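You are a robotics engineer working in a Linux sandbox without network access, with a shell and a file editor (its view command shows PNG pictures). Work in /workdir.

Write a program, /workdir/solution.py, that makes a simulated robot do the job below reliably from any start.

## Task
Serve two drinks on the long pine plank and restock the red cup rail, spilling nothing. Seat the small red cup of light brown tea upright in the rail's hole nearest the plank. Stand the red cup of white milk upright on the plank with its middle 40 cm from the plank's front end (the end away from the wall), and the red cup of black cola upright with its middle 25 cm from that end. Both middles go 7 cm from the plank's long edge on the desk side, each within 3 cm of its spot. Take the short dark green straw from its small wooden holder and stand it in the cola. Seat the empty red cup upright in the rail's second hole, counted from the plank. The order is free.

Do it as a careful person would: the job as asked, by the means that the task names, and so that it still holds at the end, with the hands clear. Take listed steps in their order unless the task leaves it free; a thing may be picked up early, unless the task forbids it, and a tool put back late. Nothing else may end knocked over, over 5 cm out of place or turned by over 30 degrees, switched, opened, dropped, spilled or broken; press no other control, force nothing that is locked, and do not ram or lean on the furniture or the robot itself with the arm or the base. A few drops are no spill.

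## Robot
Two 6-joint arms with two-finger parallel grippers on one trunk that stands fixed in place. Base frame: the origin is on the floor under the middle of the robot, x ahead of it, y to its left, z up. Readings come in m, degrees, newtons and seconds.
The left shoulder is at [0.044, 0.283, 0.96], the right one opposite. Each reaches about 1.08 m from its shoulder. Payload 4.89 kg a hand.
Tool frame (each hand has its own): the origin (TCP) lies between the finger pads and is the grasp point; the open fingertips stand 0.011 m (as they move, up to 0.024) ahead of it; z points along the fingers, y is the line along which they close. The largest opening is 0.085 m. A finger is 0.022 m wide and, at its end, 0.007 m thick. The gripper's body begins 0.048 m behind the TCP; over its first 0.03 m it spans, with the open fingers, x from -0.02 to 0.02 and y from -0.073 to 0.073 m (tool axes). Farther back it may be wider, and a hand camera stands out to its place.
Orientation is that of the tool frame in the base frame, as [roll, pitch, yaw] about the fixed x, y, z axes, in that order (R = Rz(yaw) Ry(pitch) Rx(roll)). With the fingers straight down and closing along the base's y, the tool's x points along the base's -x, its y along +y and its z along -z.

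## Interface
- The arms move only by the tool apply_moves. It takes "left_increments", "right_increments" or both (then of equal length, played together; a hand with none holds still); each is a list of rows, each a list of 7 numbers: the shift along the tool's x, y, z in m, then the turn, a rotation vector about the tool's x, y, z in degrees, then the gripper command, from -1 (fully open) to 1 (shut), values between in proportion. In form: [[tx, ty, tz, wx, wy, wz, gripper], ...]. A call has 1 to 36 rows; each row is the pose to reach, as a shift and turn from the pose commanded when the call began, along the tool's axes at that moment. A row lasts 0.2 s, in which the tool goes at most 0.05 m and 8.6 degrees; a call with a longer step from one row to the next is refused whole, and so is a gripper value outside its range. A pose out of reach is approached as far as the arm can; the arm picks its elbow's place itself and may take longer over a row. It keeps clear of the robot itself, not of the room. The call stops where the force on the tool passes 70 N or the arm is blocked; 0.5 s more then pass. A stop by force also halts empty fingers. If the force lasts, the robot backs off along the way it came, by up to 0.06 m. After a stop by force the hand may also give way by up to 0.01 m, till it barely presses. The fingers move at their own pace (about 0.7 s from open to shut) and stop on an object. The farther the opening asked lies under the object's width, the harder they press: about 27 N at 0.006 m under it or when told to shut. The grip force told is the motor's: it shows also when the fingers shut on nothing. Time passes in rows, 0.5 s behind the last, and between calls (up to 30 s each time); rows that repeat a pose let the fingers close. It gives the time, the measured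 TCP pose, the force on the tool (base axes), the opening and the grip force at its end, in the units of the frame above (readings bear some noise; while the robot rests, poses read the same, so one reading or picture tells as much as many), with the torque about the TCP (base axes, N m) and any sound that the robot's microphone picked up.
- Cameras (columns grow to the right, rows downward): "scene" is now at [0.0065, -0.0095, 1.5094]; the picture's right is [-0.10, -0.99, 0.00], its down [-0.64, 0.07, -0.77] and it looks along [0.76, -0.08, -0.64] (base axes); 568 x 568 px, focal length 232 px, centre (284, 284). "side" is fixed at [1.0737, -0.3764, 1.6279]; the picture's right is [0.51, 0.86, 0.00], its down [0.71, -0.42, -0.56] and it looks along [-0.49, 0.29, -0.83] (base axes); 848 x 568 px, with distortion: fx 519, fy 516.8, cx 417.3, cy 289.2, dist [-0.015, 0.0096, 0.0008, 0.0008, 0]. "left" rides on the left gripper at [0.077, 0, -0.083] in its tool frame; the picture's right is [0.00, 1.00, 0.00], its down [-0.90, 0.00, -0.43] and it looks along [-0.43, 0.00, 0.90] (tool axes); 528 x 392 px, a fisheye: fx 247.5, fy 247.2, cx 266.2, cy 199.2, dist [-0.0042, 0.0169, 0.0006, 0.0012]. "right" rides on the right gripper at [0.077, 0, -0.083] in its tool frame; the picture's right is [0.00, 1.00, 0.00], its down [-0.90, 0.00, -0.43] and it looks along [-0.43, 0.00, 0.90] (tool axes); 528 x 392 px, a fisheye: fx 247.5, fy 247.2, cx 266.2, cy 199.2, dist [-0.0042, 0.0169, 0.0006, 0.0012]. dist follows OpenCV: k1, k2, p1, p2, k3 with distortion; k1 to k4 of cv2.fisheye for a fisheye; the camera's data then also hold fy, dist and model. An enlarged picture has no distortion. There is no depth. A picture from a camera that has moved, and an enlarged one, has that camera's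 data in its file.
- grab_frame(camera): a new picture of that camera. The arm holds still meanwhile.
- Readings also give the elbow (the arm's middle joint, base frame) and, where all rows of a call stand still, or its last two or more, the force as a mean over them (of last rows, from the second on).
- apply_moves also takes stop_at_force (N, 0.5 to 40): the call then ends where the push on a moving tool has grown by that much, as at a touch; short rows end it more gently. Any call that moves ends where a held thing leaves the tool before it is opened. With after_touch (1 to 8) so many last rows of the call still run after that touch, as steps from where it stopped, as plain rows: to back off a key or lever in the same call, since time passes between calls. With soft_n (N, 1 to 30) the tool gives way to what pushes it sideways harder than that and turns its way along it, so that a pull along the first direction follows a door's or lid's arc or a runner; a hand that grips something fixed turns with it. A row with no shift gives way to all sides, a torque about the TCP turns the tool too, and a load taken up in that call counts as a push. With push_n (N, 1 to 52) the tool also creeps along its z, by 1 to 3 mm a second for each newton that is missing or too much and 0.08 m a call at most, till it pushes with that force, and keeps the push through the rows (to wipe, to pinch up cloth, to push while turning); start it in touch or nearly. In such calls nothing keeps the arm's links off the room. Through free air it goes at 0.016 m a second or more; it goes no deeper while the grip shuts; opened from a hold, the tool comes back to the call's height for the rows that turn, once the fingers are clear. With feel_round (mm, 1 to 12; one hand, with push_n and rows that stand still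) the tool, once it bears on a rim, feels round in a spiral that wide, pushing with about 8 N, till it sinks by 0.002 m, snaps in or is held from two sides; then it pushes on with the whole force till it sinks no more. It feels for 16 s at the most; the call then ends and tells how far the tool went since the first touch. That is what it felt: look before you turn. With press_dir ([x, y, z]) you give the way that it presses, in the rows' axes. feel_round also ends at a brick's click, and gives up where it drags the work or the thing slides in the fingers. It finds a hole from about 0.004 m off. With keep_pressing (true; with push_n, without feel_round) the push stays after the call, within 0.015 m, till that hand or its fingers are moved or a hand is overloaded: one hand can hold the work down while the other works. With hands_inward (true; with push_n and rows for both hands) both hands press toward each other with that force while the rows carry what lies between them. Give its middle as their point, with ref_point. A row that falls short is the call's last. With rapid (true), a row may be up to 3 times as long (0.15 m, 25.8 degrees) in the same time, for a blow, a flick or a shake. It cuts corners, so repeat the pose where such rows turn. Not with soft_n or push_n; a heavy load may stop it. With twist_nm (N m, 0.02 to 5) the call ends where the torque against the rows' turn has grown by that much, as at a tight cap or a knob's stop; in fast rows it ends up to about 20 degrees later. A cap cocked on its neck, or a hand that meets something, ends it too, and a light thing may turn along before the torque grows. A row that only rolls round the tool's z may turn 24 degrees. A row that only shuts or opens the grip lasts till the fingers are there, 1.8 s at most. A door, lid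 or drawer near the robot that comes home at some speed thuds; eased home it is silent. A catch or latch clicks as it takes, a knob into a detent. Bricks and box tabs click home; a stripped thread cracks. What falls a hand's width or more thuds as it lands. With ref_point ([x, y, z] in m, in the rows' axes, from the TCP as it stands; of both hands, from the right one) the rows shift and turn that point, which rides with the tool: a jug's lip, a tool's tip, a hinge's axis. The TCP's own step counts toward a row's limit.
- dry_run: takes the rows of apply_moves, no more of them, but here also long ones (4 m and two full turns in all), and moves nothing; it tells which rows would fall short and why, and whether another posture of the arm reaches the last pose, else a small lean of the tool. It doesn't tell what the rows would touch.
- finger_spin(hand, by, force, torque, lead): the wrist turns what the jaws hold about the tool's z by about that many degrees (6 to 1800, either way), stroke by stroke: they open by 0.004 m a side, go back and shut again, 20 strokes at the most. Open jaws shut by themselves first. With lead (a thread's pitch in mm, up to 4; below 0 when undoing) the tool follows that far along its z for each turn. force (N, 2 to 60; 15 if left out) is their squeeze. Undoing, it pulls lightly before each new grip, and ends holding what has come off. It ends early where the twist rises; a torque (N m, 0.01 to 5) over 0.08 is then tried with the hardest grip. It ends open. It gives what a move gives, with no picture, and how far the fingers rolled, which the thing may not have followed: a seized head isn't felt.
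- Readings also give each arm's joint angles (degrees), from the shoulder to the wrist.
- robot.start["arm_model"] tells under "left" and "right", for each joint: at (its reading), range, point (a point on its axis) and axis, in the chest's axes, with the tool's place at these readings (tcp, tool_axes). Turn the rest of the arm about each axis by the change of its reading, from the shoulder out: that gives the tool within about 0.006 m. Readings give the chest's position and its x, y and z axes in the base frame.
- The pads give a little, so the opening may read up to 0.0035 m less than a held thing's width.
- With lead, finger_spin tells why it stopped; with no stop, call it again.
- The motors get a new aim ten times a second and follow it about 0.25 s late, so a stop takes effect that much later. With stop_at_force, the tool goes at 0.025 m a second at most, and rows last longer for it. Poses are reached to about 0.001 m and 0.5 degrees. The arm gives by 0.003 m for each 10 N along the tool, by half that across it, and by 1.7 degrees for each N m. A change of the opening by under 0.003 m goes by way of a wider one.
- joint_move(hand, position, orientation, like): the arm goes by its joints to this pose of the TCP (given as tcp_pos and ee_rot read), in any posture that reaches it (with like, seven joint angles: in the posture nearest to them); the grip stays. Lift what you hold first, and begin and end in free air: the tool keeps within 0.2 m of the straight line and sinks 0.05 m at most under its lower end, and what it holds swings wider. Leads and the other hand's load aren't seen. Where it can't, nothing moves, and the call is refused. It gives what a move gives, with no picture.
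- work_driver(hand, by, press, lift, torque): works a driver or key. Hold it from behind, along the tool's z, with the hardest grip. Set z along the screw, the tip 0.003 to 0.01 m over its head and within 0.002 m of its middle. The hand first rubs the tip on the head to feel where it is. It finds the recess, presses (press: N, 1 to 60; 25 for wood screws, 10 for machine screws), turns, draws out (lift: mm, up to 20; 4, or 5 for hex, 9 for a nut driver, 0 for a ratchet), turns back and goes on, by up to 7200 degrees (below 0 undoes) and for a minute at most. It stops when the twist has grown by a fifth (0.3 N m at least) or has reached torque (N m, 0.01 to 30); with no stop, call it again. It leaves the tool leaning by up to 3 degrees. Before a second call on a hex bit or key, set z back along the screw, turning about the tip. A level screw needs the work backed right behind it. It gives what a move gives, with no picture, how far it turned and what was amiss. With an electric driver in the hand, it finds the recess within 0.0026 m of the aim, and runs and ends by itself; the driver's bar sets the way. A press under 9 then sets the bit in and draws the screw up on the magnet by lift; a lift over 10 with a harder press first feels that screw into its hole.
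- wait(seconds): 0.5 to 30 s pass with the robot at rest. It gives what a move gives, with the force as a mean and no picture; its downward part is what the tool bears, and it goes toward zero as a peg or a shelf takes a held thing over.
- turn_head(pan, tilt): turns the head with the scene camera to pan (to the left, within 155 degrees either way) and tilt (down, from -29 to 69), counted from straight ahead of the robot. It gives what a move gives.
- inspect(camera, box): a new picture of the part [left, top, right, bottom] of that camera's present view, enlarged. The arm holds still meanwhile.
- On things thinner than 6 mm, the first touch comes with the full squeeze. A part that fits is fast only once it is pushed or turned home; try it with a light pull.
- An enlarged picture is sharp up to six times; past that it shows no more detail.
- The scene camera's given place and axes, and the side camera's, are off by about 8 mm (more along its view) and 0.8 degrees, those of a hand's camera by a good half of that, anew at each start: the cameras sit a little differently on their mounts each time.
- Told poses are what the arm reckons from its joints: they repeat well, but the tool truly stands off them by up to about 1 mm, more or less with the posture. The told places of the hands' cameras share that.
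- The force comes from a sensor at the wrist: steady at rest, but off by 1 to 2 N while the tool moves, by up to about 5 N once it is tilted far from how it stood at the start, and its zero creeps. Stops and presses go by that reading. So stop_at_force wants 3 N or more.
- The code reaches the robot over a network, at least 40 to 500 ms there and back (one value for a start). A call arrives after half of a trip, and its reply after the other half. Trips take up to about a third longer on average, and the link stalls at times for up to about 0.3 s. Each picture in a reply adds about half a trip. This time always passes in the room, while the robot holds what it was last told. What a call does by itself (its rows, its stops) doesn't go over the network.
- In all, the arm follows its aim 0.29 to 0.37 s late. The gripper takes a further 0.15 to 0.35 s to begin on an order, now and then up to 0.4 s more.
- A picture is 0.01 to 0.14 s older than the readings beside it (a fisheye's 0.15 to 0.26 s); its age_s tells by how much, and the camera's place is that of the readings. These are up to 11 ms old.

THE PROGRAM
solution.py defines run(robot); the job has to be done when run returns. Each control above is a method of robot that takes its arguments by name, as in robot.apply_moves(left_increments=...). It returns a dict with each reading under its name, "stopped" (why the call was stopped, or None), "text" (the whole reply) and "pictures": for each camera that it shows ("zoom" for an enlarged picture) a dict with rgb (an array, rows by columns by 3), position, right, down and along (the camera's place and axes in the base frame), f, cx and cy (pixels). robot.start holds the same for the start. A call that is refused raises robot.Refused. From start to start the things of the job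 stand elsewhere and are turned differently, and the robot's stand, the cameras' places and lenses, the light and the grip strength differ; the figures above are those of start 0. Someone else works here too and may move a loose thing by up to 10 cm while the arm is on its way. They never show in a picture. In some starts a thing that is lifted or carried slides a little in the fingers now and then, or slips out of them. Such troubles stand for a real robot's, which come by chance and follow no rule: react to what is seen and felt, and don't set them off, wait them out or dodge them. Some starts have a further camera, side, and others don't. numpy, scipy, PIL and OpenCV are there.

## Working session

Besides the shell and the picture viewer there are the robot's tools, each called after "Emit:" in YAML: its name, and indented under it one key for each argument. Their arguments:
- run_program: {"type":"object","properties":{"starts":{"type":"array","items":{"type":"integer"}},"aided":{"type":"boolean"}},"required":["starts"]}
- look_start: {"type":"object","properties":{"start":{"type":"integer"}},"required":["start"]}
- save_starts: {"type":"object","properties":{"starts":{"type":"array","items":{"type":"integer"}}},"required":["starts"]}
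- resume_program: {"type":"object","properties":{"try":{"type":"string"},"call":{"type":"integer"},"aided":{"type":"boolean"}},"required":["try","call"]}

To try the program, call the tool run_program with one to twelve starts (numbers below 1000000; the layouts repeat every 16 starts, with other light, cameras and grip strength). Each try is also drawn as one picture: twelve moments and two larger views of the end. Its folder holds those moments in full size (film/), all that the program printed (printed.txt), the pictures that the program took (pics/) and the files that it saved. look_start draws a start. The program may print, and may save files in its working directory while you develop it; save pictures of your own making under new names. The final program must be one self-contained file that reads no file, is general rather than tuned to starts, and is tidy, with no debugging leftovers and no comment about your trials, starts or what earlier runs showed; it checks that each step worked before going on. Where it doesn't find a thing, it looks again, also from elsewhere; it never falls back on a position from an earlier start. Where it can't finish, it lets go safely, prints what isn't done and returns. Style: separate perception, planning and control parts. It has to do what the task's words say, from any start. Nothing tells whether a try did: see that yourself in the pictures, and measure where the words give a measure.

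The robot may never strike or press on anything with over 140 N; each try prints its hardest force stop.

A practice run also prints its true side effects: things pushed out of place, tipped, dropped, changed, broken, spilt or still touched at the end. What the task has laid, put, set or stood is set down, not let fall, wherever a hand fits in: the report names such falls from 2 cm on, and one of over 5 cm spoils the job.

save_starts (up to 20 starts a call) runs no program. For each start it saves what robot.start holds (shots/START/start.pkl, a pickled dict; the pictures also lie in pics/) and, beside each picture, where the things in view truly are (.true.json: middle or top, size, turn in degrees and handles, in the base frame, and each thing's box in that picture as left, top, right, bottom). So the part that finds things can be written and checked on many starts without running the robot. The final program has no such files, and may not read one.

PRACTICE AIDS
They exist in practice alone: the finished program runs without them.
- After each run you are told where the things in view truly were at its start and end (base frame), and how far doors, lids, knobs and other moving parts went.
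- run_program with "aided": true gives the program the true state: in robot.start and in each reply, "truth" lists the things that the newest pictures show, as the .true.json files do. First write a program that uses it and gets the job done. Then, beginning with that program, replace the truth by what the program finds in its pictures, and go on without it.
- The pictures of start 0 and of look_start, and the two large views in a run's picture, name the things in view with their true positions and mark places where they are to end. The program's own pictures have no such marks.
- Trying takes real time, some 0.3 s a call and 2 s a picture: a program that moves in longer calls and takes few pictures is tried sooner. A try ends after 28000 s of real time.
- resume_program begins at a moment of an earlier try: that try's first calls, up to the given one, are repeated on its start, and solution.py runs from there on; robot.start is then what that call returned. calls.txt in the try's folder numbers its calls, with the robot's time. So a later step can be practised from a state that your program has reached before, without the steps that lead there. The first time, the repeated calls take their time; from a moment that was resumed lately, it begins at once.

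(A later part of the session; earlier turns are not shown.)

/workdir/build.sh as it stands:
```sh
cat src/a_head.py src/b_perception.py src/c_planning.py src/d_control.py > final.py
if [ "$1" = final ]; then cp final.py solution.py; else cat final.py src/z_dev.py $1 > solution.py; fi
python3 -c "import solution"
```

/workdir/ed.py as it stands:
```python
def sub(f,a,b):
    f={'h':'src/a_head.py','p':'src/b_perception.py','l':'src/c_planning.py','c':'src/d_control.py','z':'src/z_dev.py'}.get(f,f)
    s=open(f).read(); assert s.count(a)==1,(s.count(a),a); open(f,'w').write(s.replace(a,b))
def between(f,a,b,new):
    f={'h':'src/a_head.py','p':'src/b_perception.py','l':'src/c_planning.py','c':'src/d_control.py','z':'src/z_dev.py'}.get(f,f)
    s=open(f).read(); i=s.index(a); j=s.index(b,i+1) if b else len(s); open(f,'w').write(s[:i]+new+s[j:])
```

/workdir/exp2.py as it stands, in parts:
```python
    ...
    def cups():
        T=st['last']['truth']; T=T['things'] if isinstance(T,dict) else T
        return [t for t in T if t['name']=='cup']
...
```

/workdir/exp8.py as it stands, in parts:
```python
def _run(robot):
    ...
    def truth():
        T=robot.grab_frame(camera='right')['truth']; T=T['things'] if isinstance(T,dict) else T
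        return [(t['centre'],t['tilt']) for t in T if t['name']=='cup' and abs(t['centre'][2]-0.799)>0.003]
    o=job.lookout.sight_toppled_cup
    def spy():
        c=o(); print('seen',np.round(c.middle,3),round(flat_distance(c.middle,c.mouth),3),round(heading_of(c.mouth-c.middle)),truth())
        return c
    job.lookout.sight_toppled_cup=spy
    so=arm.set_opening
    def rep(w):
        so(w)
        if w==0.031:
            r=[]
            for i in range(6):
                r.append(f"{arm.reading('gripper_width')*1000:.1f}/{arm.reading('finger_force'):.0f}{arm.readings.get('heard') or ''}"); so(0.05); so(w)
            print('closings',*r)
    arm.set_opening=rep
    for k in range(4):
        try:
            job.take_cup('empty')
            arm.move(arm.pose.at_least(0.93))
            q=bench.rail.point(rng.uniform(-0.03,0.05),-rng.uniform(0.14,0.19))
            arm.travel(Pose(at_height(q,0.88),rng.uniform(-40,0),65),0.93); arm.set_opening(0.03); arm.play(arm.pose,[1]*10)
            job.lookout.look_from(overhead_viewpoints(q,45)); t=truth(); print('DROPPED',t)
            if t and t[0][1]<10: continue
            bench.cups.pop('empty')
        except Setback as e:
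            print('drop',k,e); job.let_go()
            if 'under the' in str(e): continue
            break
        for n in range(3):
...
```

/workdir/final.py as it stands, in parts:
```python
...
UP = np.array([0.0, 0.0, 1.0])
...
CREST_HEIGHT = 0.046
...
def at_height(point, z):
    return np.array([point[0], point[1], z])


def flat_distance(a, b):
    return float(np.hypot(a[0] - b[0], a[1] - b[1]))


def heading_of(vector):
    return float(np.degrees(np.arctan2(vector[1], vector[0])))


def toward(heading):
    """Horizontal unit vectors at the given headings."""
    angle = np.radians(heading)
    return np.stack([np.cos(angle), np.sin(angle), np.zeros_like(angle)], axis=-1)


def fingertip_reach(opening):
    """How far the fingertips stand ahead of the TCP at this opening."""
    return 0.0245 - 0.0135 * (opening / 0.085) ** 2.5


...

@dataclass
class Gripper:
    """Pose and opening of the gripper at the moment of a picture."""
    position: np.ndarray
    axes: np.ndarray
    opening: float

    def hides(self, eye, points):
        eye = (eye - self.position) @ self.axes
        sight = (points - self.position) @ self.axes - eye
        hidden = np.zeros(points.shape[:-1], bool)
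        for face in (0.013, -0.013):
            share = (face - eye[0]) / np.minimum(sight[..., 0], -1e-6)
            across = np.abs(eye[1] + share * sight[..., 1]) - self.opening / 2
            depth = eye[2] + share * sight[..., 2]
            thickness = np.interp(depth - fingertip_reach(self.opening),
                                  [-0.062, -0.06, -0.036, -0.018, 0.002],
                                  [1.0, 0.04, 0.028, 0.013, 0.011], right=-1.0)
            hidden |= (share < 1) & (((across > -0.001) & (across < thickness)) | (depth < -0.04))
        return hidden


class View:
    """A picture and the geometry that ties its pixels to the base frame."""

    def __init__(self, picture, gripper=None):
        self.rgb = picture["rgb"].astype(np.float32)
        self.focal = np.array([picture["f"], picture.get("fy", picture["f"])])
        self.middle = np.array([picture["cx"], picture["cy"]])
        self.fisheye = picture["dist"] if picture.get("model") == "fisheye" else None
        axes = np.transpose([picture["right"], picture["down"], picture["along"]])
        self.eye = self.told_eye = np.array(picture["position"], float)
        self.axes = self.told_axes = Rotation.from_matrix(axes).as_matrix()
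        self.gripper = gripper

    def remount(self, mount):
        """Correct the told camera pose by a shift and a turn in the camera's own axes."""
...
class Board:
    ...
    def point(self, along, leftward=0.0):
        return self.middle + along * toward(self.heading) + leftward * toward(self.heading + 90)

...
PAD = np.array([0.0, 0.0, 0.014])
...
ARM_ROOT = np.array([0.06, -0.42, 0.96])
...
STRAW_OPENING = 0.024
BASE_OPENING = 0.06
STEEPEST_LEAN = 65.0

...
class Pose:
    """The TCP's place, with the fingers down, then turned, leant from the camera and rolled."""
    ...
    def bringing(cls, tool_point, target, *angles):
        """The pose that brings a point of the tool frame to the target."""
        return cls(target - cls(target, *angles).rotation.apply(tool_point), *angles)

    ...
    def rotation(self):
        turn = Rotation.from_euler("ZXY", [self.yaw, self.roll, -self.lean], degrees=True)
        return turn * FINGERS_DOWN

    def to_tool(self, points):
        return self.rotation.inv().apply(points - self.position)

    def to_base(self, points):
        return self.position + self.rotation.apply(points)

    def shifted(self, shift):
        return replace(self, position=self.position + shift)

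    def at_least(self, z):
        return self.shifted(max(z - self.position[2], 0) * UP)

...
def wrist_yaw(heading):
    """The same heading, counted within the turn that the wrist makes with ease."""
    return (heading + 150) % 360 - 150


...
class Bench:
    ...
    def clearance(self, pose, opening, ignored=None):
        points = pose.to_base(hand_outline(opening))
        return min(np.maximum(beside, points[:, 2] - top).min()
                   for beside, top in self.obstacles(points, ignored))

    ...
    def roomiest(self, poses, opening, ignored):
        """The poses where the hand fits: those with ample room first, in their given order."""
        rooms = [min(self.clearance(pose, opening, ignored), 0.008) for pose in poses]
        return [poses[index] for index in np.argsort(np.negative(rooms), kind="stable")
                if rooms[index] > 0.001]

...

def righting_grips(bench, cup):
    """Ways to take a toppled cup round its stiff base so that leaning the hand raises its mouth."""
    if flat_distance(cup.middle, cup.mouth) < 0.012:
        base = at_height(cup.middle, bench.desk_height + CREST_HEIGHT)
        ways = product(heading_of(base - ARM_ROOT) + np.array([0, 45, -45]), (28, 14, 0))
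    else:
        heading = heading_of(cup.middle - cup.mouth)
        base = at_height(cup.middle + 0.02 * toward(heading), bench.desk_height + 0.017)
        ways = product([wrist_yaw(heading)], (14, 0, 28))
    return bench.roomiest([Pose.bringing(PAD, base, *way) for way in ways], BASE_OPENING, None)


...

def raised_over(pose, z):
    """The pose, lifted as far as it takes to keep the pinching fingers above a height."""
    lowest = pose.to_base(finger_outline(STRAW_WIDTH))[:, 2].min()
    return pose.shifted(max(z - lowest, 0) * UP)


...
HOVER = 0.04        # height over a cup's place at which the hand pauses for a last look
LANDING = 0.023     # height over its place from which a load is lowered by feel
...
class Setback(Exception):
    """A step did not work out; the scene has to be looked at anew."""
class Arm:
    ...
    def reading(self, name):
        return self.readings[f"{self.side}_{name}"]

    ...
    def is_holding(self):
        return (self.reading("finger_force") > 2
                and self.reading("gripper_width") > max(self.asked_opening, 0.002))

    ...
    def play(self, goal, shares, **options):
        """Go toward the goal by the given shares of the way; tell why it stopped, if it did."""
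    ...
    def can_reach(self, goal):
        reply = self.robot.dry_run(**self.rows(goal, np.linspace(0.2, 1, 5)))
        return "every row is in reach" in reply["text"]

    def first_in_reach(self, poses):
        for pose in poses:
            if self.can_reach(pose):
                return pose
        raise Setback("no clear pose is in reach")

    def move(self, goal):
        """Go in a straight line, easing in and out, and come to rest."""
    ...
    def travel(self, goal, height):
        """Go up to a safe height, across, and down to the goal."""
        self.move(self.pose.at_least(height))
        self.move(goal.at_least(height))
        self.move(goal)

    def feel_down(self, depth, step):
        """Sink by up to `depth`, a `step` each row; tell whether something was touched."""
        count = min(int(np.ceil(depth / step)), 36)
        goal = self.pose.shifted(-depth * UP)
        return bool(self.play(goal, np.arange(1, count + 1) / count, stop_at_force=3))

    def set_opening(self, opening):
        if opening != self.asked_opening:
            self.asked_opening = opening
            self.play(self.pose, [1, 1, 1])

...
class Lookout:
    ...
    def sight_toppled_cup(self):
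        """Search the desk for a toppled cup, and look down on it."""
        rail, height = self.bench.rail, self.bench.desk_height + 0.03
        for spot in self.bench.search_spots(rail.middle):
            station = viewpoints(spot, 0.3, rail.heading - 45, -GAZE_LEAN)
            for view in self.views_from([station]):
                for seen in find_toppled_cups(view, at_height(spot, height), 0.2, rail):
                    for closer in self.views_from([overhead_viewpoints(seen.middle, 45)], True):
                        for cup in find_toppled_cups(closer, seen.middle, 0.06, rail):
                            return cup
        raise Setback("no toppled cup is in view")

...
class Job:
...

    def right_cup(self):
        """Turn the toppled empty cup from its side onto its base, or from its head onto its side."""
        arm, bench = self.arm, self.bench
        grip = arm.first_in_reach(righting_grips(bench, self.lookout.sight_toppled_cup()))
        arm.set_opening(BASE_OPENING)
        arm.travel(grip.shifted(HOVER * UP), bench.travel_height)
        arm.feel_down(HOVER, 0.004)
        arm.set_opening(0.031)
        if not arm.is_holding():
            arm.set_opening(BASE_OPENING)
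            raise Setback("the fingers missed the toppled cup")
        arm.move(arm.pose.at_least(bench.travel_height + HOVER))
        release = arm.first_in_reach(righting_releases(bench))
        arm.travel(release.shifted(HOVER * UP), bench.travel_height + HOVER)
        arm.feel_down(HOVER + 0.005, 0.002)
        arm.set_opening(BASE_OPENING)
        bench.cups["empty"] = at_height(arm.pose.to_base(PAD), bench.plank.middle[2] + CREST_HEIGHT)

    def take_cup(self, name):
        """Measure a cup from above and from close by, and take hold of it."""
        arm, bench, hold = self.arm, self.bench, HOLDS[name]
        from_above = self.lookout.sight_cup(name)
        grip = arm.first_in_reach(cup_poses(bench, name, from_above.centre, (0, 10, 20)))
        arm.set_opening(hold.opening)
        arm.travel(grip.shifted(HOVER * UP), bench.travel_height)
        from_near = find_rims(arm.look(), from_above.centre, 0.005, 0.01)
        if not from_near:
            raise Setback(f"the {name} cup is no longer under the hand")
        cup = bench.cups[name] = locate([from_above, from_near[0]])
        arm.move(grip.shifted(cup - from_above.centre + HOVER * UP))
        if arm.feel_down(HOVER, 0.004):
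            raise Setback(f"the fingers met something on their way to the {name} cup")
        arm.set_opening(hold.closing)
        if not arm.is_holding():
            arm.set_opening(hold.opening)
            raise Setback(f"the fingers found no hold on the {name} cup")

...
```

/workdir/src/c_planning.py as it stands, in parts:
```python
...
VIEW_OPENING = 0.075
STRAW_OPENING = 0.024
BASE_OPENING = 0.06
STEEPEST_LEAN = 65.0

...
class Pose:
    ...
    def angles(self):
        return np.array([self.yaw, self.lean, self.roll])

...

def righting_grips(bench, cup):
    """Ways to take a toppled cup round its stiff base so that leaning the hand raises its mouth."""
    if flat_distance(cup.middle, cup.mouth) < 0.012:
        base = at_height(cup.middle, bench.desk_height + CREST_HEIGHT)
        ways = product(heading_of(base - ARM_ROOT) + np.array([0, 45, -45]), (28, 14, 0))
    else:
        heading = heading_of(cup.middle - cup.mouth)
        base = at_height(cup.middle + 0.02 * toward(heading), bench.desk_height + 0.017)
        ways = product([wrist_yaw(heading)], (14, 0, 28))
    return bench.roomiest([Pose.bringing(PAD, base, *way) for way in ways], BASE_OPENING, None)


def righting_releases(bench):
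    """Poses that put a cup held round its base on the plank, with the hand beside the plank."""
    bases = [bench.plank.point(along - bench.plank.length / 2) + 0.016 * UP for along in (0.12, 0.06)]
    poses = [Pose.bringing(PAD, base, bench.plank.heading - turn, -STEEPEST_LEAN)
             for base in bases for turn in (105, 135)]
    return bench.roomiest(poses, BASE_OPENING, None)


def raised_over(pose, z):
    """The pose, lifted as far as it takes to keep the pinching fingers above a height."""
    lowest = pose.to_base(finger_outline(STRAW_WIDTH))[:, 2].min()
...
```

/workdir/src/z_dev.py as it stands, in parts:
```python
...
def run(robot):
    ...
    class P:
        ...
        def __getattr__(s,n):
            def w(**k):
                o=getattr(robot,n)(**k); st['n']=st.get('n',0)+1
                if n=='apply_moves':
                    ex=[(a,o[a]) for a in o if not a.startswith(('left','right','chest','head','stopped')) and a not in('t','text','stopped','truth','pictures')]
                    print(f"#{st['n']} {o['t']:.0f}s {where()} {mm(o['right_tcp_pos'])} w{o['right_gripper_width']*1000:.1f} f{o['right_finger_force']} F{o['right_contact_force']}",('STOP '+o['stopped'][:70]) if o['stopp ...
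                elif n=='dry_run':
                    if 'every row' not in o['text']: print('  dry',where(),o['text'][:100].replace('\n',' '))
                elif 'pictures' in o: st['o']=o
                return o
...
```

```bash
cd /workdir && cat exp.py | cut -c1-230; cat exp2.py | cut -c1-230 | sed -n 15,40p; for d in runs/00[2-9]_* runs/01[01]_*; do if grep -q "CRACK\|DENT" $d/printed.txt; then echo $d; cut -c1-260 $d/printed.txt | head -4; fi; done
```

```text
def run(robot):
    st={'last':robot.start}
    L,R=Arm(robot,'left',st),Arm(robot,'right',st)
    def cups():
        T=st['last']['truth']; T=T['things'] if isinstance(T,dict) else T
        return [t for t in T if t['name'].endswith('cup')]
    k0=KEYS.index(int(cups()[0]['yaw']))
    rng=np.random.default_rng(k0)
    L.go([0.42,0.52,1.15],down())
    for k in range(4):
        pitch,depth,wo,wc=S[(k+k0)%len(S)]
        top=lambda: np.array(cups()[k]['centre'])+[0,0,0.0235]
        for _ in range(3):
            c=top(); R.go([*c[:2],0.93],down(90,pitch),width=wo/1000); R.go(c+[0,0,0.035])
            if np.linalg.norm(top()-c)<0.003: break
        R.go(c-[0,0,depth/1000])
        s=f"{k} {pitch,depth,wo,wc}:"; seen=[]
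        for n in range(N):
            o1=R.go(top()-[*rng.normal(0,0.0007,2),depth/1000],down(90+rng.uniform(-8,8),pitch),hold=0,ease=False)
            up=R.R.inv().apply([0,0,1])
            o=robot.apply_moves(right_increments=[[*map(float,up*z),0,0,0,g(wc/1000)] for z in (0,0,0,0.002,0.005,0.002,0)])
            w,f=o['right_gripper_width']*1000,o['right_finger_force']
            o2=st['last']=robot.apply_moves(right_increments=[[0,0,0,0,0,0,g(wo/1000)]])
            odd=len(seen)>0 and f<0.45*np.median([b for a,b in seen[-5:]])
            if n<2 or odd or n%25==0: s+=f" #{n} {w:.1f}/{f:.0f}"
            seen.append((w,f))
            if o['stopped']: s+=o['stopped']
            if any('heard' in x for x in (o,o1,o2)): s+=' CRACK'+str(['heard' in x for x in (o1,o,o2)]); break
            if odd: s+=' DENT'; break
        print(s,f"| n={n+1} last",[f'{a:.1f}/{b:.0f}' for a,b in seen[-3:]])
        R.go([*c[:2],0.93])
    print(' '*3000)
        s=f"{k}:"; dead=False
        for mode,N in (PLAN*3)[(k+k0)%3:][:3]:
            seen=[]; s+=f' [{mode}'
            wo,wc=(0.014,0.0) if mode=='pinch' else (0.07,0.043)
            Y=down(90,0,9 if mode=='pinch' else 0)
            off=np.array([0.0215,0,0])-Y.apply([0,0,0.0145]) if mode=='pinch' else np.array([0,0,-0.0015])
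            R.go(R.p+[0,0,0.03]); R.go(top()+off+[0,0,0.03],Y,width=wo,hold=3); c=top(); R.go(c+off,Y)
            for n in range(N):
                o1={}
                if mode=='pinch': o1=R.go(c+off+[rng.normal(0,0.0008),0,0],Y,hold=0,ease=False)
                if mode=='off': o1=R.go(c+off+[0.0015*(-1)**n,0,0],Y,hold=0,ease=False)
                if mode=='yaw': o1=R.go(c+off,down(90+rng.uniform(-13,13)),hold=0,ease=False)
                up=R.R.inv().apply([0,0,1])
                o=st['last']=robot.apply_moves(right_increments=[[*map(float,up*z),0,0,0,g(wc)] for z in (0,0,0)])
                w,f=o['right_gripper_width']*1000,o['right_finger_force']; tilt=f"{cups()[k]['tilt']} a{(cups()[k]['yaw']-o['right_ee_rot'][2]-90)%(360/14)-180/14:.1f}"
                o2=st['last']=robot.apply_moves(right_increments=[[0,0,0,0,0,0,g(wo)]])
                odd=len(seen)>0 and f<0.45*np.median([b for a,b in seen[-5:]])
                seen.append((w,f))
                ev=' CRACK' if any('heard' in x for x in (o,o1,o2)) else ' DENT' if odd else ''
                if n in(0,N-1) or ev: s+=f" #{n} {w:.1f}/{f:.0f} t{tilt}"+ev
                if ev: dead=True; break
            s+=']'
            if dead: break
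        print(s,cups()[k]['size'])
        R.go([*R.p[:2],0.93])
runs/008_start0
0 (0, 0, -8, 62, 44): #0 45.9/6 #2 44.0/1 CRACK | n=3 last 44.0/1
1 (25, 0, 4, 62, 44): #0 45.6/6 #16 44.3/1 #17 45.0/1 | n=40 last 45.0/0
2 (0, 0, 1.5, 75, 43): #0 45.9/10 | n=40 last 45.6/8
                                                                                                                                                                                                                                                                    
runs/008_start12
0 (0, 0, 1.5, 75, 43): #0 45.1/8 | n=40 last 44.9/6
1 (0, 0, -8, 62, 44): #0 46.0/5 #14 44.9/2 #16 43.6/0 CRACK | n=17 last 43.6/0
2 (25, 0, 4, 62, 44): #0 43.6/0 #26 44.9/0 #27 44.9/0 | n=40 last 44.9/0
                                                                                                                                                                                                                                                                    
runs/008_start3
0 (25, 0, 4, 62, 44): #0 46.0/5 #18 44.8/0 CRACK | n=19 last 44.8/0
1 (0, 0, 1.5, 75, 43): #0 44.8/7 #5 43.6/1 CRACK | n=6 last 43.6/1
2 (0, 0, -8, 62, 44): #0 44.4/0 | n=40 last 44.4/0
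                                                                                                                                                                                                                                                                    
runs/009_start1
0 46.5: t0 47.4/2.5 | t94 last 47.4/2.9
1 45.5: t0 46.1/0.0 CRACK | t0 last 46.1/0.0
2 44.3: t0 45.4/5.8 | t94 last 45.4/6.6
3 42: t0 44.2/9.6 t2 44.2/7.4 t3 44.2/7.2 t74 44.2/7.8 | t94 last 44.2/6.9
runs/010_start0
0 (0, 1.5, 70, 42): #0 45.9/14 #1 45.6/14 #25 45.9/14 #50 45.9/14 #75 45.6/14 | n=80 last ['45.6/11', '45.9/14', '45.6/13']
1 (0, 8, 70, 42): #0 44.3/8 #1 44.0/8 #21 41.8/0stopped in row 7 (right hand): the held thing left the tool; the commanded pose is now the measured one CRACK[False, True, False] | n=22 last ['44.0/6', '43.7/6', '41.8/0']
2 (0, 1.5, 70, 43): #0 45.3/8 #1 45.6/9 #25 45.3/7 #50 45.0/5 #75 45.0/6 | n=80 last ['45.0/6', '45.3/5', '45.3/7']
3 (0, 8, 70, 43): #0 45.6/8 #1 45.3/8 #25 45.3/6 #40 43.1/0stopped in row 7 (right hand): the held thing left the tool; the commanded pose is now the measured one CRACK[False, True, False] | n=41 last ['45.0/6', '44.3/5', '43.1/0']
runs/010_start1
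0 (0, 8, 70, 42): #0 45.4/15 #1 45.1/12 #25 45.4/16 #50 45.1/13 #75 45.1/12 | n=80 last ['45.4/15', '45.4/15', '45.4/13']
1 (0, 1.5, 70, 43): #0 45.1/7 #1 45.1/6 #3 43.2/0stopped in row 7 (right hand): the held thing left the tool; the commanded pose is now the measured one CRACK[False, True, False] | n=4 last ['45.1/6', '44.8/7', '43.2/0']
2 (0, 8, 70, 43): #0 45.1/7 #1 43.2/0stopped in row 7 (right hand): the held thing left the tool; the commanded pose is now the measured one CRACK[False, True, False] | n=2 last ['45.1/7', '43.2/0']
3 (0, 1.5, 70, 42): #0 44.5/10 #1 44.2/9stopped in row 7 (right hand): the held thing left the tool; the commanded pose is now the measured one CRACK[False, True, False] | n=4 last ['44.2/9', '44.2/8', '38.1/18']
runs/010_start12
0 (0, 8, 70, 43): #0 46.0/11 #1 45.5/9 #25 46.0/10 #50 45.5/8 #75 46.4/10 | n=80 last ['45.5/8', '46.4/10', '46.4/11']
1 (0, 1.5, 70, 42): #0 44.9/8 #1 44.4/9 #25 44.0/6 #50 44.4/7 #75 44.4/6 | n=80 last ['44.0/6', '44.4/7', '44.0/6']
2 (0, 8, 70, 42): #0 44.4/6 #1 44.0/5 #25 44.0/5 #46 42.9/2stopped in row 7 (right hand): the held thing left the tool; the commanded pose is now the measured one CRACK[False, True, False] | n=47 last ['44.0/5', '44.0/8', '42.9/2']
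3 (0, 1.5, 70, 43): #0 45.5/6 #1 45.1/8 #25 45.1/8 #50 44.9/5 #75 45.5/6 | n=80 last ['45.1/6', '44.9/6', '44.9/6']
runs/010_start3
0 (0, 1.5, 70, 43): #0 46.0/12 #1 46.4/13 #25 46.0/12 #50 46.4/13 #75 46.0/12 | n=80 last ['45.6/10', '45.6/12', '46.0/12']
1 (0, 8, 70, 43): #0 46.0/8 #1 45.6/8 #25 45.2/7 #38 44.4/3stopped in row 7 (right hand): the held thing left the tool; the commanded pose is now the measured one DENT | n=39 last ['45.2/8', '44.8/7', '44.4/3']
2 (0, 1.5, 70, 42): #0 44.4/8 #1 44.4/8 #6 41.6/0stopped in row 7 (right hand): the held thing left the tool; the commanded pose is now the measured one CRACK[False, True, False] | n=7 last ['43.6/8', '44.0/5', '41.6/0']
3 (0, 8, 70, 42): #0 44.4/8 #1 44.4/9stopped in row 7 (right hand): the held thing left the tool; the commanded pose is now the measured onestopped in row 6 (right hand): the held thing left the tool; the commanded pose is now the measured one #25 43.6/5 #27 4
```

```bash
cd /workdir && cat > e12.py <<'E'
from ed import *
between('l','def righting_grips(','def raised_over(','''@dataclass
class Righting:
    """A grip on a toppled cup, the closings to try, and the lean that raises the cup's mouth."""
    grip: Pose
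    opening: float
    closings: tuple
    lean: float

    def releases(self, bench, cup):
        """Poses that put the cup on the plank's front part, with the hand beside the plank."""
        places = [bench.plank.point(along - bench.plank.length / 2) for along in (0.12, 0.06)]
        poses = [Pose.bringing(self.grip.to_tool(cup.middle), place + CREST_HEIGHT / 2 * UP,
                               bench.plank.heading + np.copysign(90, self.lean) - turn, self.lean)
                 for place in places for turn in (15, 45)]
        return bench.roomiest(poses, self.opening, None)


def rightings(bench, cup):
    """Ways to right a toppled cup: by the wall of its mouth, or else lightly round its base."""
    if flat_distance(cup.middle, cup.mouth) < 0.012:
        base = cup.middle + 0.02 * UP
        ways = product(heading_of(base - ARM_ROOT) + np.array([0, 45, -45]), (28, 14, 0))
    else:
        heading = heading_of(cup.mouth - cup.middle)
        for side in (1, -1):
            wall = cup.middle + 0.022 * toward(heading) + 0.02 * toward(heading + 90 * side)
            grip = Pose.bringing(PAD, wall + 0.003 * UP, wrist_yaw(heading + 4 * side), -45)
            yield Righting(grip, 0.02, (0.0,), 34)
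        base = cup.middle - 0.012 * toward(heading)
        ways = product([wrist_yaw(heading + 180)], (14, 0, 28))
    for way in ways:
        yield Righting(Pose.bringing(PAD, base, *way), 0.06, (0.04, 0.0368, 0.0336, 0.0304),
                       -STEEPEST_LEAN)


''')
sub('l','BASE_OPENING = 0.06\n','')
between('c','    def right_cup(self):','    def take_cup(','''    def right_cup(self):
        """Turn the toppled empty cup from its side onto its base, or from its head onto its side."""
        arm, bench = self.arm, self.bench
        cup = self.lookout.sight_toppled_cup()
        for way in rightings(bench, cup):
            if bench.clearance(way.grip, way.opening) > 0.001 and arm.can_reach(
                    way.grip.at_least(bench.travel_height)):
                break
        else:
            raise Setback("there is no room to right the cup")
        arm.set_opening(way.opening)
        arm.travel(way.grip.shifted(way.grip.rotation.apply(-HOVER * UP)), bench.travel_height)
        arm.play(way.grip, np.linspace(0.1, 1, 10), stop_at_force=3)
        for closing in way.closings:
            if not arm.is_holding():
                arm.set_opening(closing)
        arm.move(arm.pose.at_least(bench.travel_height))
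        if not arm.is_holding():
            raise Setback("the fingers missed the toppled cup")
        release = arm.first_in_reach(way.releases(bench, cup))
        arm.travel(release.shifted(LANDING * UP), bench.travel_height)
        arm.feel_down(LANDING + 0.01, 0.0012)
        arm.set_opening(way.opening)
        arm.move(arm.pose.shifted(arm.pose.rotation.apply(-HOVER * UP)))
        bench.cups["empty"] = release.to_base(way.grip.to_tool(cup.middle)) + CREST_HEIGHT / 2 * UP

''')
sub('c','''                            return cup
        raise Setback("no toppled''','''                            return replace(cup, middle=cup.middle - 0.008 * UP)
        raise Setback("no toppled''')
between('exp8.py','    def rep(w):','    arm.set_opening=rep','''    def rep(w):
        import inspect as I
        so(w)
        if I.stack(0)[1].function=='right_cup' and w not in (0.02,0.06): print('closing',w,f"{arm.reading('gripper_width')*1000:.1f}/{arm.reading('finger_force'):.0f}{arm.readings.get('heard') or ''}")
''')
sub('exp8.py','rng.uniform(-40,0),65','rng.uniform(-70,100),65')
E
python3 e12.py; sh build.sh exp8.py
```

```text
(no output)
```

Emit:
run_program:
  starts: [1,108,111]
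  aided: true

```text
start 1: the program ran to its end; ended at 204 s after 169 calls; force stops 0; side effects: cup broken; picture: runs/028_start1/film.png
truly, at the start (base frame, m): blue-marked cup middle [0.649, -0.148, 0.832], turned 139.0 degrees; fourth cup rail hole top [0.567, -0.065, 0.775], turned -90.0 degrees; cup middle [0.569, 0.028, 0.799], turned 10.0 degrees; serving plank top [0.8, -0.18, 0.808], turned -90.0 degrees; cup middle [0.563, 0.116, 0.799], turned -40.0 degrees; short stirring straw middle [0.671, 0.225, 0.791], turned -50.0 degrees; cup middle [0.754, 0.077, 0.774], turned -37.0 degrees; third cup rail hole top [0.569, 0.028, 0.775], turned -90.0 degrees; straw holder middle [0.668, 0.229, 0.764], turned -50.0 degrees; barrel connector middle [0.892, 0.298, 0.755], turned -115.0 degrees; usb connector middle [0.888, 0.253, 0.755], turned -74.0 degrees
truly, at the end (base frame, m): blue-marked cup middle [0.568, -0.066, 0.799], turned 140.0 degrees; fourth cup rail hole top [0.567, -0.065, 0.775], turned -90.0 degrees; cup middle [0.569, 0.028, 0.799], turned 10.0 degrees; serving plank top [0.8, -0.18, 0.808], turned -90.0 degrees; cup middle [0.563, 0.116, 0.799], turned -40.0 degrees; short stirring straw middle [0.671, 0.225, 0.791], turned -50.0 degrees; cup middle [0.84, -0.047, 0.769], turned 1.0 degrees; third cup rail hole top [0.569, 0.028, 0.775], turned -90.0 degrees; measuring spoon middle [1.144, -0.119, 0.859], turned 86.0 degrees; spoon rest middle [1.142, -0.171, 0.834], turned -107.0 degrees; tripod head knob middle [1.073, -0.332, 0.803], turned to 0.0 degrees (shut 0.0, open 270.0); tripod head middle [1.085, -0.374, 0.815], turned -94.0 degrees; tripod head plate middle [1.096, -0.395, 0.833], turned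 to 0.0 degrees (shut 0.0, open 180.0); foam bowl middle [1.16, -0.006, 0.773], turned -90.0 degrees
truly, parts that move: tripod head knob turns from 0 (shut) to 270 (open) degrees: 0 at the start, 0 to 0 on the way, 0 at the end; tripod head plate turns from 0 (shut) to 180 (open) degrees: 0 at the start, 0 to 0 on the way, 0 at the end
DROPPED [([0.836, -0.04, 0.77], 79)]
seen [ 0.833 -0.039  0.771] 0.022 -52 [([0.836, -0.04, 0.77], 79)]
closing 0.04 39.7/0
closing 0.0368 36.8/0
closing 0.0336 33.9/18
#118 166s _run>right_cup>move (828.3 -32.4 791.5) w33.3 f0.1 F[0.3, -0.2, 0.2] STOP stopped in row 3 (right hand): the held thing left the tool; the c
Setback: the fingers missed the toppled cup.
drop 1 the empty cup is not standing anywhere in view

start 108: the program ran to its end; ended at 149 s after 92 calls; force stops 0; side effects: none; picture: runs/028_start108/film.png
truly, at the start (base frame, m): blue-marked cup middle [0.587, -0.209, 0.832], turned -142.0 degrees; fourth cup rail hole top [0.517, -0.065, 0.775], turned -90.0 degrees; cup middle [0.519, 0.028, 0.799], turned 10.0 degrees; serving plank top [0.75, -0.18, 0.808], turned -90.0 degrees; cup middle [0.513, 0.116, 0.799], turned -40.0 degrees; short stirring straw middle [0.621, 0.225, 0.791], turned -50.0 degrees; cup middle [0.68, 0.082, 0.774], turned 46.0 degrees; third cup rail hole top [0.519, 0.028, 0.775], turned -90.0 degrees; straw holder middle [0.618, 0.229, 0.764], turned -50.0 degrees
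truly, at the end (base frame, m): blue-marked cup middle [0.516, -0.066, 0.799], turned -142.0 degrees; fourth cup rail hole top [0.517, -0.065, 0.775], turned -90.0 degrees; cup middle [0.519, 0.028, 0.799], turned 10.0 degrees; serving plank top [0.75, -0.18, 0.808], turned -90.0 degrees; cup middle [0.513, 0.116, 0.799], turned -40.0 degrees; short stirring straw middle [0.621, 0.225, 0.791], turned -50.0 degrees; cup middle [0.758, 0.004, 0.77], turned -5.0 degrees; third cup rail hole top [0.519, 0.028, 0.775], turned -90.0 degrees; straw holder middle [0.618, 0.229, 0.764], turned -50.0 degrees; usb connector middle [0.838, 0.253, 0.755], turned -74.0 degrees; barrel connector middle [0.842, 0.298, 0.755], turned -115.0 degrees; glass bowl middle [1.065, 0.203, 0.793], turned -90.0 degrees; foam bowl middle [1.11, -0.006, 0.773], turned -90.0 degrees; measuring spoon middle [1.094, -0.119, 0.859], turned 86.0 degrees
truly, parts that move: tripod head knob turns from 0 (shut) to 270 (open) degrees: 0 at the start, 0 to 0 on the way, 0 at the end; tripod head plate turns from 0 (shut) to 180 (open) degrees: 0 at the start, 0 to 0 on the way, 0 at the end
drop 0 the hand did not get where it was sent

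start 111: the program ran to its end; ended at 220 s after 146 calls; force stops 0; side effects: none; picture: runs/028_start111/film.png
truly, at the start (base frame, m): blue-marked cup middle [0.542, -0.143, 0.832], turned 74.0 degrees; fourth cup rail hole top [0.467, -0.065, 0.775], turned -90.0 degrees; cup middle [0.469, 0.028, 0.799], turned 10.0 degrees; serving plank top [0.7, -0.18, 0.808], turned -90.0 degrees; cup middle [0.463, 0.116, 0.799], turned -40.0 degrees; short stirring straw middle [0.571, 0.225, 0.791], turned -50.0 degrees; cup middle [0.68, 0.07, 0.774], turned -90.0 degrees; third cup rail hole top [0.469, 0.028, 0.775], turned -90.0 degrees; straw holder middle [0.568, 0.229, 0.764], turned -50.0 degrees; usb connector middle [0.788, 0.253, 0.755], turned -74.0 degrees; barrel connector middle [0.792, 0.298, 0.755], turned -115.0 degrees
truly, at the end (base frame, m): blue-marked cup middle [0.468, -0.065, 0.799], turned 74.0 degrees; fourth cup rail hole top [0.467, -0.065, 0.775], turned -90.0 degrees; cup middle [0.469, 0.028, 0.799], turned 10.0 degrees; serving plank top [0.7, -0.18, 0.808], turned -90.0 degrees; cup middle [0.463, 0.116, 0.799], turned -40.0 degrees; short stirring straw middle [0.571, 0.225, 0.791], turned -50.0 degrees; cup middle [0.659, 0.138, 0.774], turned 180.0 degrees; third cup rail hole top [0.469, 0.028, 0.775], turned -90.0 degrees; straw holder middle [0.568, 0.229, 0.764], turned -50.0 degrees; usb connector middle [0.788, 0.253, 0.755], turned -74.0 degrees; barrel connector middle [0.792, 0.298, 0.755], turned -115.0 degrees; glass bowl middle [1.015, 0.203, 0.793], turned -90.0 degrees; foam bowl middle [1.06, -0.006, 0.773], turned -90.0 degrees
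truly, parts that move: tripod head knob turns from 0 (shut) to 270 (open) degrees: 0 at the start, 0 to 0 on the way, 0 at the end; tripod head plate turns from 0 (shut) to 180 (open) degrees: 0 at the start, 0 to 0 on the way, 0 at the end
DROPPED [([0.64, 0.107, 0.774], 0)]
drop 1 the empty cup is no longer under the hand
drop 2 the hand did not get where it was sent
```

```bash
cd /workdir && cp src/c_planning.py /tmp/c_pinch.py && cp src/d_control.py /tmp/d_pinch.py && cat > e13.py <<'E'
from ed import *
between('l','@dataclass\nclass Righting','def raised_over(','''def righting_grips(bench, cup):
    """Poses that wedge a toppled cup between the fingertips so that a lean raises its mouth."""
    if flat_distance(cup.middle, cup.mouth) < 0.012:
        waist = at_height(cup.middle, bench.desk_height + 0.03)
        ways = product(heading_of(waist - ARM_ROOT) + np.array([0, 45, -45]), (28, 14, 0))
    else:
        heading = heading_of(cup.middle - cup.mouth)
        waist = at_height(cup.middle - 0.005 * toward(heading), bench.desk_height + 0.028)
        ways = product([wrist_yaw(heading)], (14, 0, 28))
    corner = np.array([0.011, 0.0, fingertip_reach(WEDGE_OPENING)])
    return bench.roomiest([Pose.bringing(corner, waist, *way) for way in ways], WEDGE_OPENING, None)


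def righting_releases(bench, held):
    """Poses that put the held middle of a cup on the plank, with the hand beside the plank."""
    places = [bench.plank.point(along - bench.plank.length / 2) for along in (0.12, 0.06)]
    poses = [Pose.bringing(held, place + CREST_HEIGHT / 2 * UP, bench.plank.heading - turn,
                           -STEEPEST_LEAN) for place in places for turn in (105, 135)]
    return bench.roomiest(poses, VIEW_OPENING, None)


''')
sub('l','STRAW_OPENING = 0.024\n','STRAW_OPENING = 0.024\nWEDGE_OPENING = 0.036\n')
between('c','    def right_cup(self):','    def take_cup(','''    def right_cup(self):
        """Turn the toppled empty cup from its side onto its base, or from its head onto its side."""
        arm, bench = self.arm, self.bench
        cup = self.lookout.sight_toppled_cup()
        grip = arm.first_in_reach(righting_grips(bench, cup))
        arm.set_opening(WEDGE_OPENING)
        arm.travel(grip.shifted(0.015 * UP), bench.travel_height)
        if not arm.feel_down(0.028, 0.0008):
            raise Setback("the fingers missed the toppled cup")
        print('wedge',arm.pose.position-grip.position,arm.pose.angles.round(),arm.reading('gripper_width'),arm.reading('finger_force'),arm.reading('contact_force'),arm.readings.get('heard'))
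        held = arm.pose.to_tool(at_height(cup.middle, bench.desk_height + CREST_HEIGHT / 2))
        arm.move(arm.pose.at_least(bench.travel_height))
        print('lifted',arm.reading('gripper_width'),arm.reading('finger_force'))
        release = arm.first_in_reach(righting_releases(bench, held))
        arm.travel(release.shifted(LANDING * UP), bench.travel_height)
        arm.feel_down(LANDING + 0.008, 0.0012)
        print('down',arm.pose.position-release.position,arm.reading('gripper_width'),arm.reading('finger_force'))
        arm.set_opening(VIEW_OPENING)
        bench.cups["empty"] = release.to_base(held) + CREST_HEIGHT / 2 * UP

''')
sub('c','return replace(cup, middle=cup.middle - 0.008 * UP)','return cup')
between('exp8.py','    so=arm.set_opening','    for k in range(4):','')
sub('exp8.py','''arm.travel(Pose(at_height(q,0.88),rng.uniform(-70,100),65),0.93)''','''arm.travel(arm.first_in_reach(Pose(at_height(q,0.97),rng.uniform(-50,110),65) for _ in range(9)).shifted(-0.1*UP),0.93)''')
E
python3 e13.py; sh build.sh exp8.py
```

```text
(no output)
```

Emit:
run_program:
  starts: [1,108,111]
  aided: true

```text
start 1: the program ran to its end; ended at 134 s after 96 calls; force stops 0; side effects: cup was dropped, not set down; picture: runs/029_start1/film.png
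truly, at the start (base frame, m): blue-marked cup middle [0.649, -0.148, 0.832], turned 139.0 degrees; fourth cup rail hole top [0.567, -0.065, 0.775], turned -90.0 degrees; cup middle [0.569, 0.028, 0.799], turned 10.0 degrees; serving plank top [0.8, -0.18, 0.808], turned -90.0 degrees; cup middle [0.563, 0.116, 0.799], turned -40.0 degrees; short stirring straw middle [0.671, 0.225, 0.791], turned -50.0 degrees; cup middle [0.754, 0.077, 0.774], turned -37.0 degrees; third cup rail hole top [0.569, 0.028, 0.775], turned -90.0 degrees; straw holder middle [0.668, 0.229, 0.764], turned -50.0 degrees; barrel connector middle [0.892, 0.298, 0.755], turned -115.0 degrees; usb connector middle [0.888, 0.253, 0.755], turned -74.0 degrees
truly, at the end (base frame, m): blue-marked cup middle [0.568, -0.067, 0.799], turned 140.0 degrees; fourth cup rail hole top [0.567, -0.065, 0.775], turned -90.0 degrees; cup middle [0.569, 0.028, 0.799], turned 10.0 degrees; serving plank top [0.8, -0.18, 0.808], turned -90.0 degrees; cup middle [0.563, 0.116, 0.799], turned -40.0 degrees; short stirring straw middle [0.671, 0.225, 0.791], turned -50.0 degrees; cup middle [0.808, 0.159, 0.774], turned -145.0 degrees; third cup rail hole top [0.569, 0.028, 0.775], turned -90.0 degrees; straw holder middle [0.668, 0.229, 0.764], turned -50.0 degrees; usb connector middle [0.888, 0.253, 0.755], turned -74.0 degrees; barrel connector middle [0.892, 0.298, 0.755], turned -115.0 degrees; glass bowl middle [1.115, 0.203, 0.793], turned -90.0 degrees; foam bowl middle [1.16, -0.006, 0.773], turned -90.0 degrees
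truly, parts that move: tripod head knob turns from 0 (shut) to 270 (open) degrees: 0 at the start, 0 to 0 on the way, 0 at the end; tripod head plate turns from 0 (shut) to 180 (open) degrees: 0 at the start, 0 to 0 on the way, 0 at the end
drop 0 the hand did not get where it was sent

start 108: the program ran to its end; ended at 148 s after 93 calls; force stops 0; side effects: none; picture: runs/029_start108/film.png
truly, at the start (base frame, m): blue-marked cup middle [0.587, -0.209, 0.832], turned -142.0 degrees; fourth cup rail hole top [0.517, -0.065, 0.775], turned -90.0 degrees; cup middle [0.519, 0.028, 0.799], turned 10.0 degrees; serving plank top [0.75, -0.18, 0.808], turned -90.0 degrees; cup middle [0.513, 0.116, 0.799], turned -40.0 degrees; short stirring straw middle [0.621, 0.225, 0.791], turned -50.0 degrees; cup middle [0.68, 0.082, 0.774], turned 46.0 degrees; third cup rail hole top [0.519, 0.028, 0.775], turned -90.0 degrees; straw holder middle [0.618, 0.229, 0.764], turned -50.0 degrees
truly, at the end (base frame, m): blue-marked cup middle [0.517, -0.064, 0.799], turned -142.0 degrees; fourth cup rail hole top [0.517, -0.065, 0.775], turned -90.0 degrees; cup middle [0.519, 0.028, 0.799], turned 10.0 degrees; serving plank top [0.75, -0.18, 0.808], turned -90.0 degrees; cup middle [0.513, 0.116, 0.799], turned -40.0 degrees; short stirring straw middle [0.621, 0.225, 0.791], turned -50.0 degrees; cup middle [0.769, 0.095, 0.77], turned -46.0 degrees; third cup rail hole top [0.519, 0.028, 0.775], turned -90.0 degrees; straw holder middle [0.618, 0.229, 0.764], turned -50.0 degrees; usb connector middle [0.838, 0.253, 0.755], turned -74.0 degrees; barrel connector middle [0.842, 0.298, 0.755], turned -115.0 degrees; glass bowl middle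 [1.065, 0.203, 0.793], turned -90.0 degrees; foam bowl middle [1.11, -0.006, 0.773], turned -90.0 degrees; measuring spoon middle [1.094, -0.119, 0.859], turned 86.0 degrees
truly, parts that move: tripod head knob turns from 0 (shut) to 270 (open) degrees: 0 at the start, 0 to 0 on the way, 0 at the end; tripod head plate turns from 0 (shut) to 180 (open) degrees: 0 at the start, 0 to 0 on the way, 0 at the end
drop 0 the hand did not get where it was sent

start 111: the program ran to its end; ended at 511 s after 294 calls; force stops 0; side effects: none; picture: runs/029_start111/film.png
truly, at the start (base frame, m): blue-marked cup middle [0.542, -0.143, 0.832], turned 74.0 degrees; fourth cup rail hole top [0.467, -0.065, 0.775], turned -90.0 degrees; cup middle [0.469, 0.028, 0.799], turned 10.0 degrees; serving plank top [0.7, -0.18, 0.808], turned -90.0 degrees; cup middle [0.463, 0.116, 0.799], turned -40.0 degrees; short stirring straw middle [0.571, 0.225, 0.791], turned -50.0 degrees; cup middle [0.68, 0.07, 0.774], turned -90.0 degrees; third cup rail hole top [0.469, 0.028, 0.775], turned -90.0 degrees; straw holder middle [0.568, 0.229, 0.764], turned -50.0 degrees; usb connector middle [0.788, 0.253, 0.755], turned -74.0 degrees; barrel connector middle [0.792, 0.298, 0.755], turned -115.0 degrees
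truly, at the end (base frame, m): blue-marked cup middle [0.469, -0.066, 0.799], turned 74.0 degrees; fourth cup rail hole top [0.467, -0.065, 0.775], turned -90.0 degrees; cup middle [0.469, 0.028, 0.799], turned 10.0 degrees; serving plank top [0.7, -0.18, 0.808], turned -90.0 degrees; cup middle [0.463, 0.116, 0.799], turned -40.0 degrees; short stirring straw middle [0.571, 0.225, 0.791], turned -50.0 degrees; cup middle [0.523, -0.175, 0.832], turned 11.0 degrees; third cup rail hole top [0.469, 0.028, 0.775], turned -90.0 degrees; straw holder middle [0.568, 0.229, 0.764], turned -50.0 degrees
truly, parts that move: tripod head knob turns from 0 (shut) to 270 (open) degrees: 0 at the start, 0 to 0 on the way, 0 at the end; tripod head plate turns from 0 (shut) to 180 (open) degrees: 0 at the start, 0 to 0 on the way, 0 at the end
DROPPED [([0.698, 0.073, 0.774], 0)]
DROPPED [([0.717, 0.148, 0.77], 79)]
seen [0.716 0.148 0.781] 0.024 55 [([0.717, 0.148, 0.77], 79)]
wedge [ 0.          0.         -0.00173445] [-125.    0.    0.] 0.0361 0.3 [-0.2, 0.1, 0.6] None
lifted 0.0361 0.1
down [ 0.     0.    -0.008] 0.0361 0.1
AFTER 1 0 [([0.718, 0.147, 0.77], 80)]
seen [0.717 0.147 0.781] 0.024 54 [([0.718, 0.147, 0.77], 80)]
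wedge [ 0.          0.         -0.00273445] [-126.    0.    0.] 0.0363 1.3 [-0.1, 0.1, 0.8] None
lifted 0.0361 0.1
down [ 0.     0.    -0.008] 0.0361 0.0
AFTER 1 1 [([0.715, 0.152, 0.77], 80)]
seen [0.714 0.152 0.781] 0.024 57 [([0.715, 0.152, 0.77], 80)]
wedge [ 0.          0.         -0.00283445] [-123.    0.    0.] 0.0363 1.1 [-0.4, 0.4, 0.9] None
lifted 0.0363 1.3
down [ 0.          0.         -0.00720767] 0.0361 0.1
AFTER 1 2 [([0.523, -0.174, 0.832], 0)]
DROPPED [([0.669, 0.058, 0.774], 0)]
DROPPED [([0.59, 0.115, 0.77], 80)]
seen [0.593 0.116 0.781] 0.022 -176 [([0.59, 0.115, 0.77], 80)]
wedge [ 0.          0.         -0.00441465] [ 4. 14.  0.] 0.0361 1.2 [-0.5, 0.4, 0.4] None
lifted 0.0363 1.5
down [ 0.          0.         -0.00658075] 0.0356 0.2
AFTER 3 0 [([0.523, -0.175, 0.832], 0)]
```

```bash
cd /workdir && for s in 1 108; do grep -B8 -m1 "did not get" runs/029_start$s/trace.txt | cut -c1-200; done; python3 - <<'E'
from ed import *
sub('z',"""                    print(f"#{st['n']} {o['t']:.0f}s""","""                    if 'short' in o['text'] or 'reach' in o['text']: print('  TEXT',[l for l in o['text'].splitlines() if 'short' in l or 'reach' in l])
                    print(f"#{st['n']} {o['t']:.0f}s""")
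sub('z',"""F{o['right_contact_force']}",""","""F{o['right_contact_force']} J{[int(j) for j in o['right_joint angles']]}",""")
sub('c','''    def feel_down(self, depth, step):''','''    def feel_down(self, depth, step, force=3):''')
sub('c','stop_at_force=3))','stop_at_force=force))')
sub('c','arm.feel_down(0.028, 0.0008)','arm.feel_down(0.028, 0.0008, force=6)')
sub('exp8.py','''arm.travel(arm.first_in_reach(Pose(at_height(q,0.97),rng.uniform(-50,110),65) for _ in range(9)).shifted(-0.1*UP),0.93); ''','''g=arm.first_in_reach(Pose(at_height(q,0.97),rng.uniform(-50,110),65) for _ in range(9)).shifted(-0.1*UP)
            try: arm.travel(g,0.93)
            except Setback as e: print(e,g.angles,arm.pose.angles,g.position-arm.pose.position)
            ''')
E
sh build.sh exp8.py
```

```text
#87 122s _run>set_opening (754.8 121.9 870.8) w30.1 f0.1 F[-2.0, 0.3, -0.8]  EXTRA [('the right forearm leant on something, up to 10 N', '')]
#88 125s _run (754.8 121.8 870.8) w30.1 f0.1 F[-1.7, -0.2, -1.1]  EXTRA [('the right forearm leant on something, up to 10 N', '')]
  dry _run>first_in_reach>can_reach right hand would fall short: row 5 (row 5: joint 3 at its end (1 is at the shoulder); short by 0.016
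  dry _run>first_in_reach>can_reach right hand would fall short: row 5 (row 5: joint 3 at its end (1 is at the shoulder); short by 0.01 
#92 127s _run>move (755.3 120.9 925.3) w30.1 f0.1 F[-1.4, 0.7, -1.1]  EXTRA [('the right forearm leant on something, up to 9 N', ''), ('heard', 'thud')]
#93 131s _run>move (776.7 138.7 924.6) w30.1 f0.1 F[0.1, -0.3, 0.4]  
#94 132s _run>move (775.5 138.2 924.5) w30.1 f0.1 F[0.1, -0.3, 0.4]  
#95 133s _run>move (776.3 137.5 923.9) w30.1 f0.1 F[-0.1, -0.6, 0.5]  
drop 0 the hand did not get where it was sent
#84 132s _run>move (695.8 60.6 869.4) w8.7 f43.6 F[1.4, -1.1, -0.9]  EXTRA [('the right forearm leant on something, up to 15 N', '')]
#85 134s _run>set_opening (695.9 60.5 869.7) w30.4 f0.1 F[1.3, -0.8, -0.8]  EXTRA [('the right forearm leant on something, up to 9 N', '')]
#86 137s _run (695.9 60.5 869.6) w30.4 f0.1 F[1.4, -0.8, -0.8]  EXTRA [('the right forearm leant on something, up to 8 N', '')]
#88 139s _run>move (695.6 60.6 924.4) w30.4 f0.1 F[1.3, -1.0, -1.3]  EXTRA [('the right forearm leant on something, up to 8 N', '')]
#89 140s _run>move (696.0 61.5 926.2) w30.4 f0.1 F[1.5, -1.2, -1.0]  
#90 144s _run>move (734.8 100.0 925.5) w30.4 f0.0 F[-0.4, 0.1, 0.4]  
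#91 146s _run>move (732.9 99.0 925.2) w30.4 f0.0 F[-0.4, 0.1, 1.1]  
#92 147s _run>move (733.0 99.3 925.3) w30.4 f0.0 F[-0.7, -0.1, 1.1]  
drop 0 the hand did not get where it was sent
```

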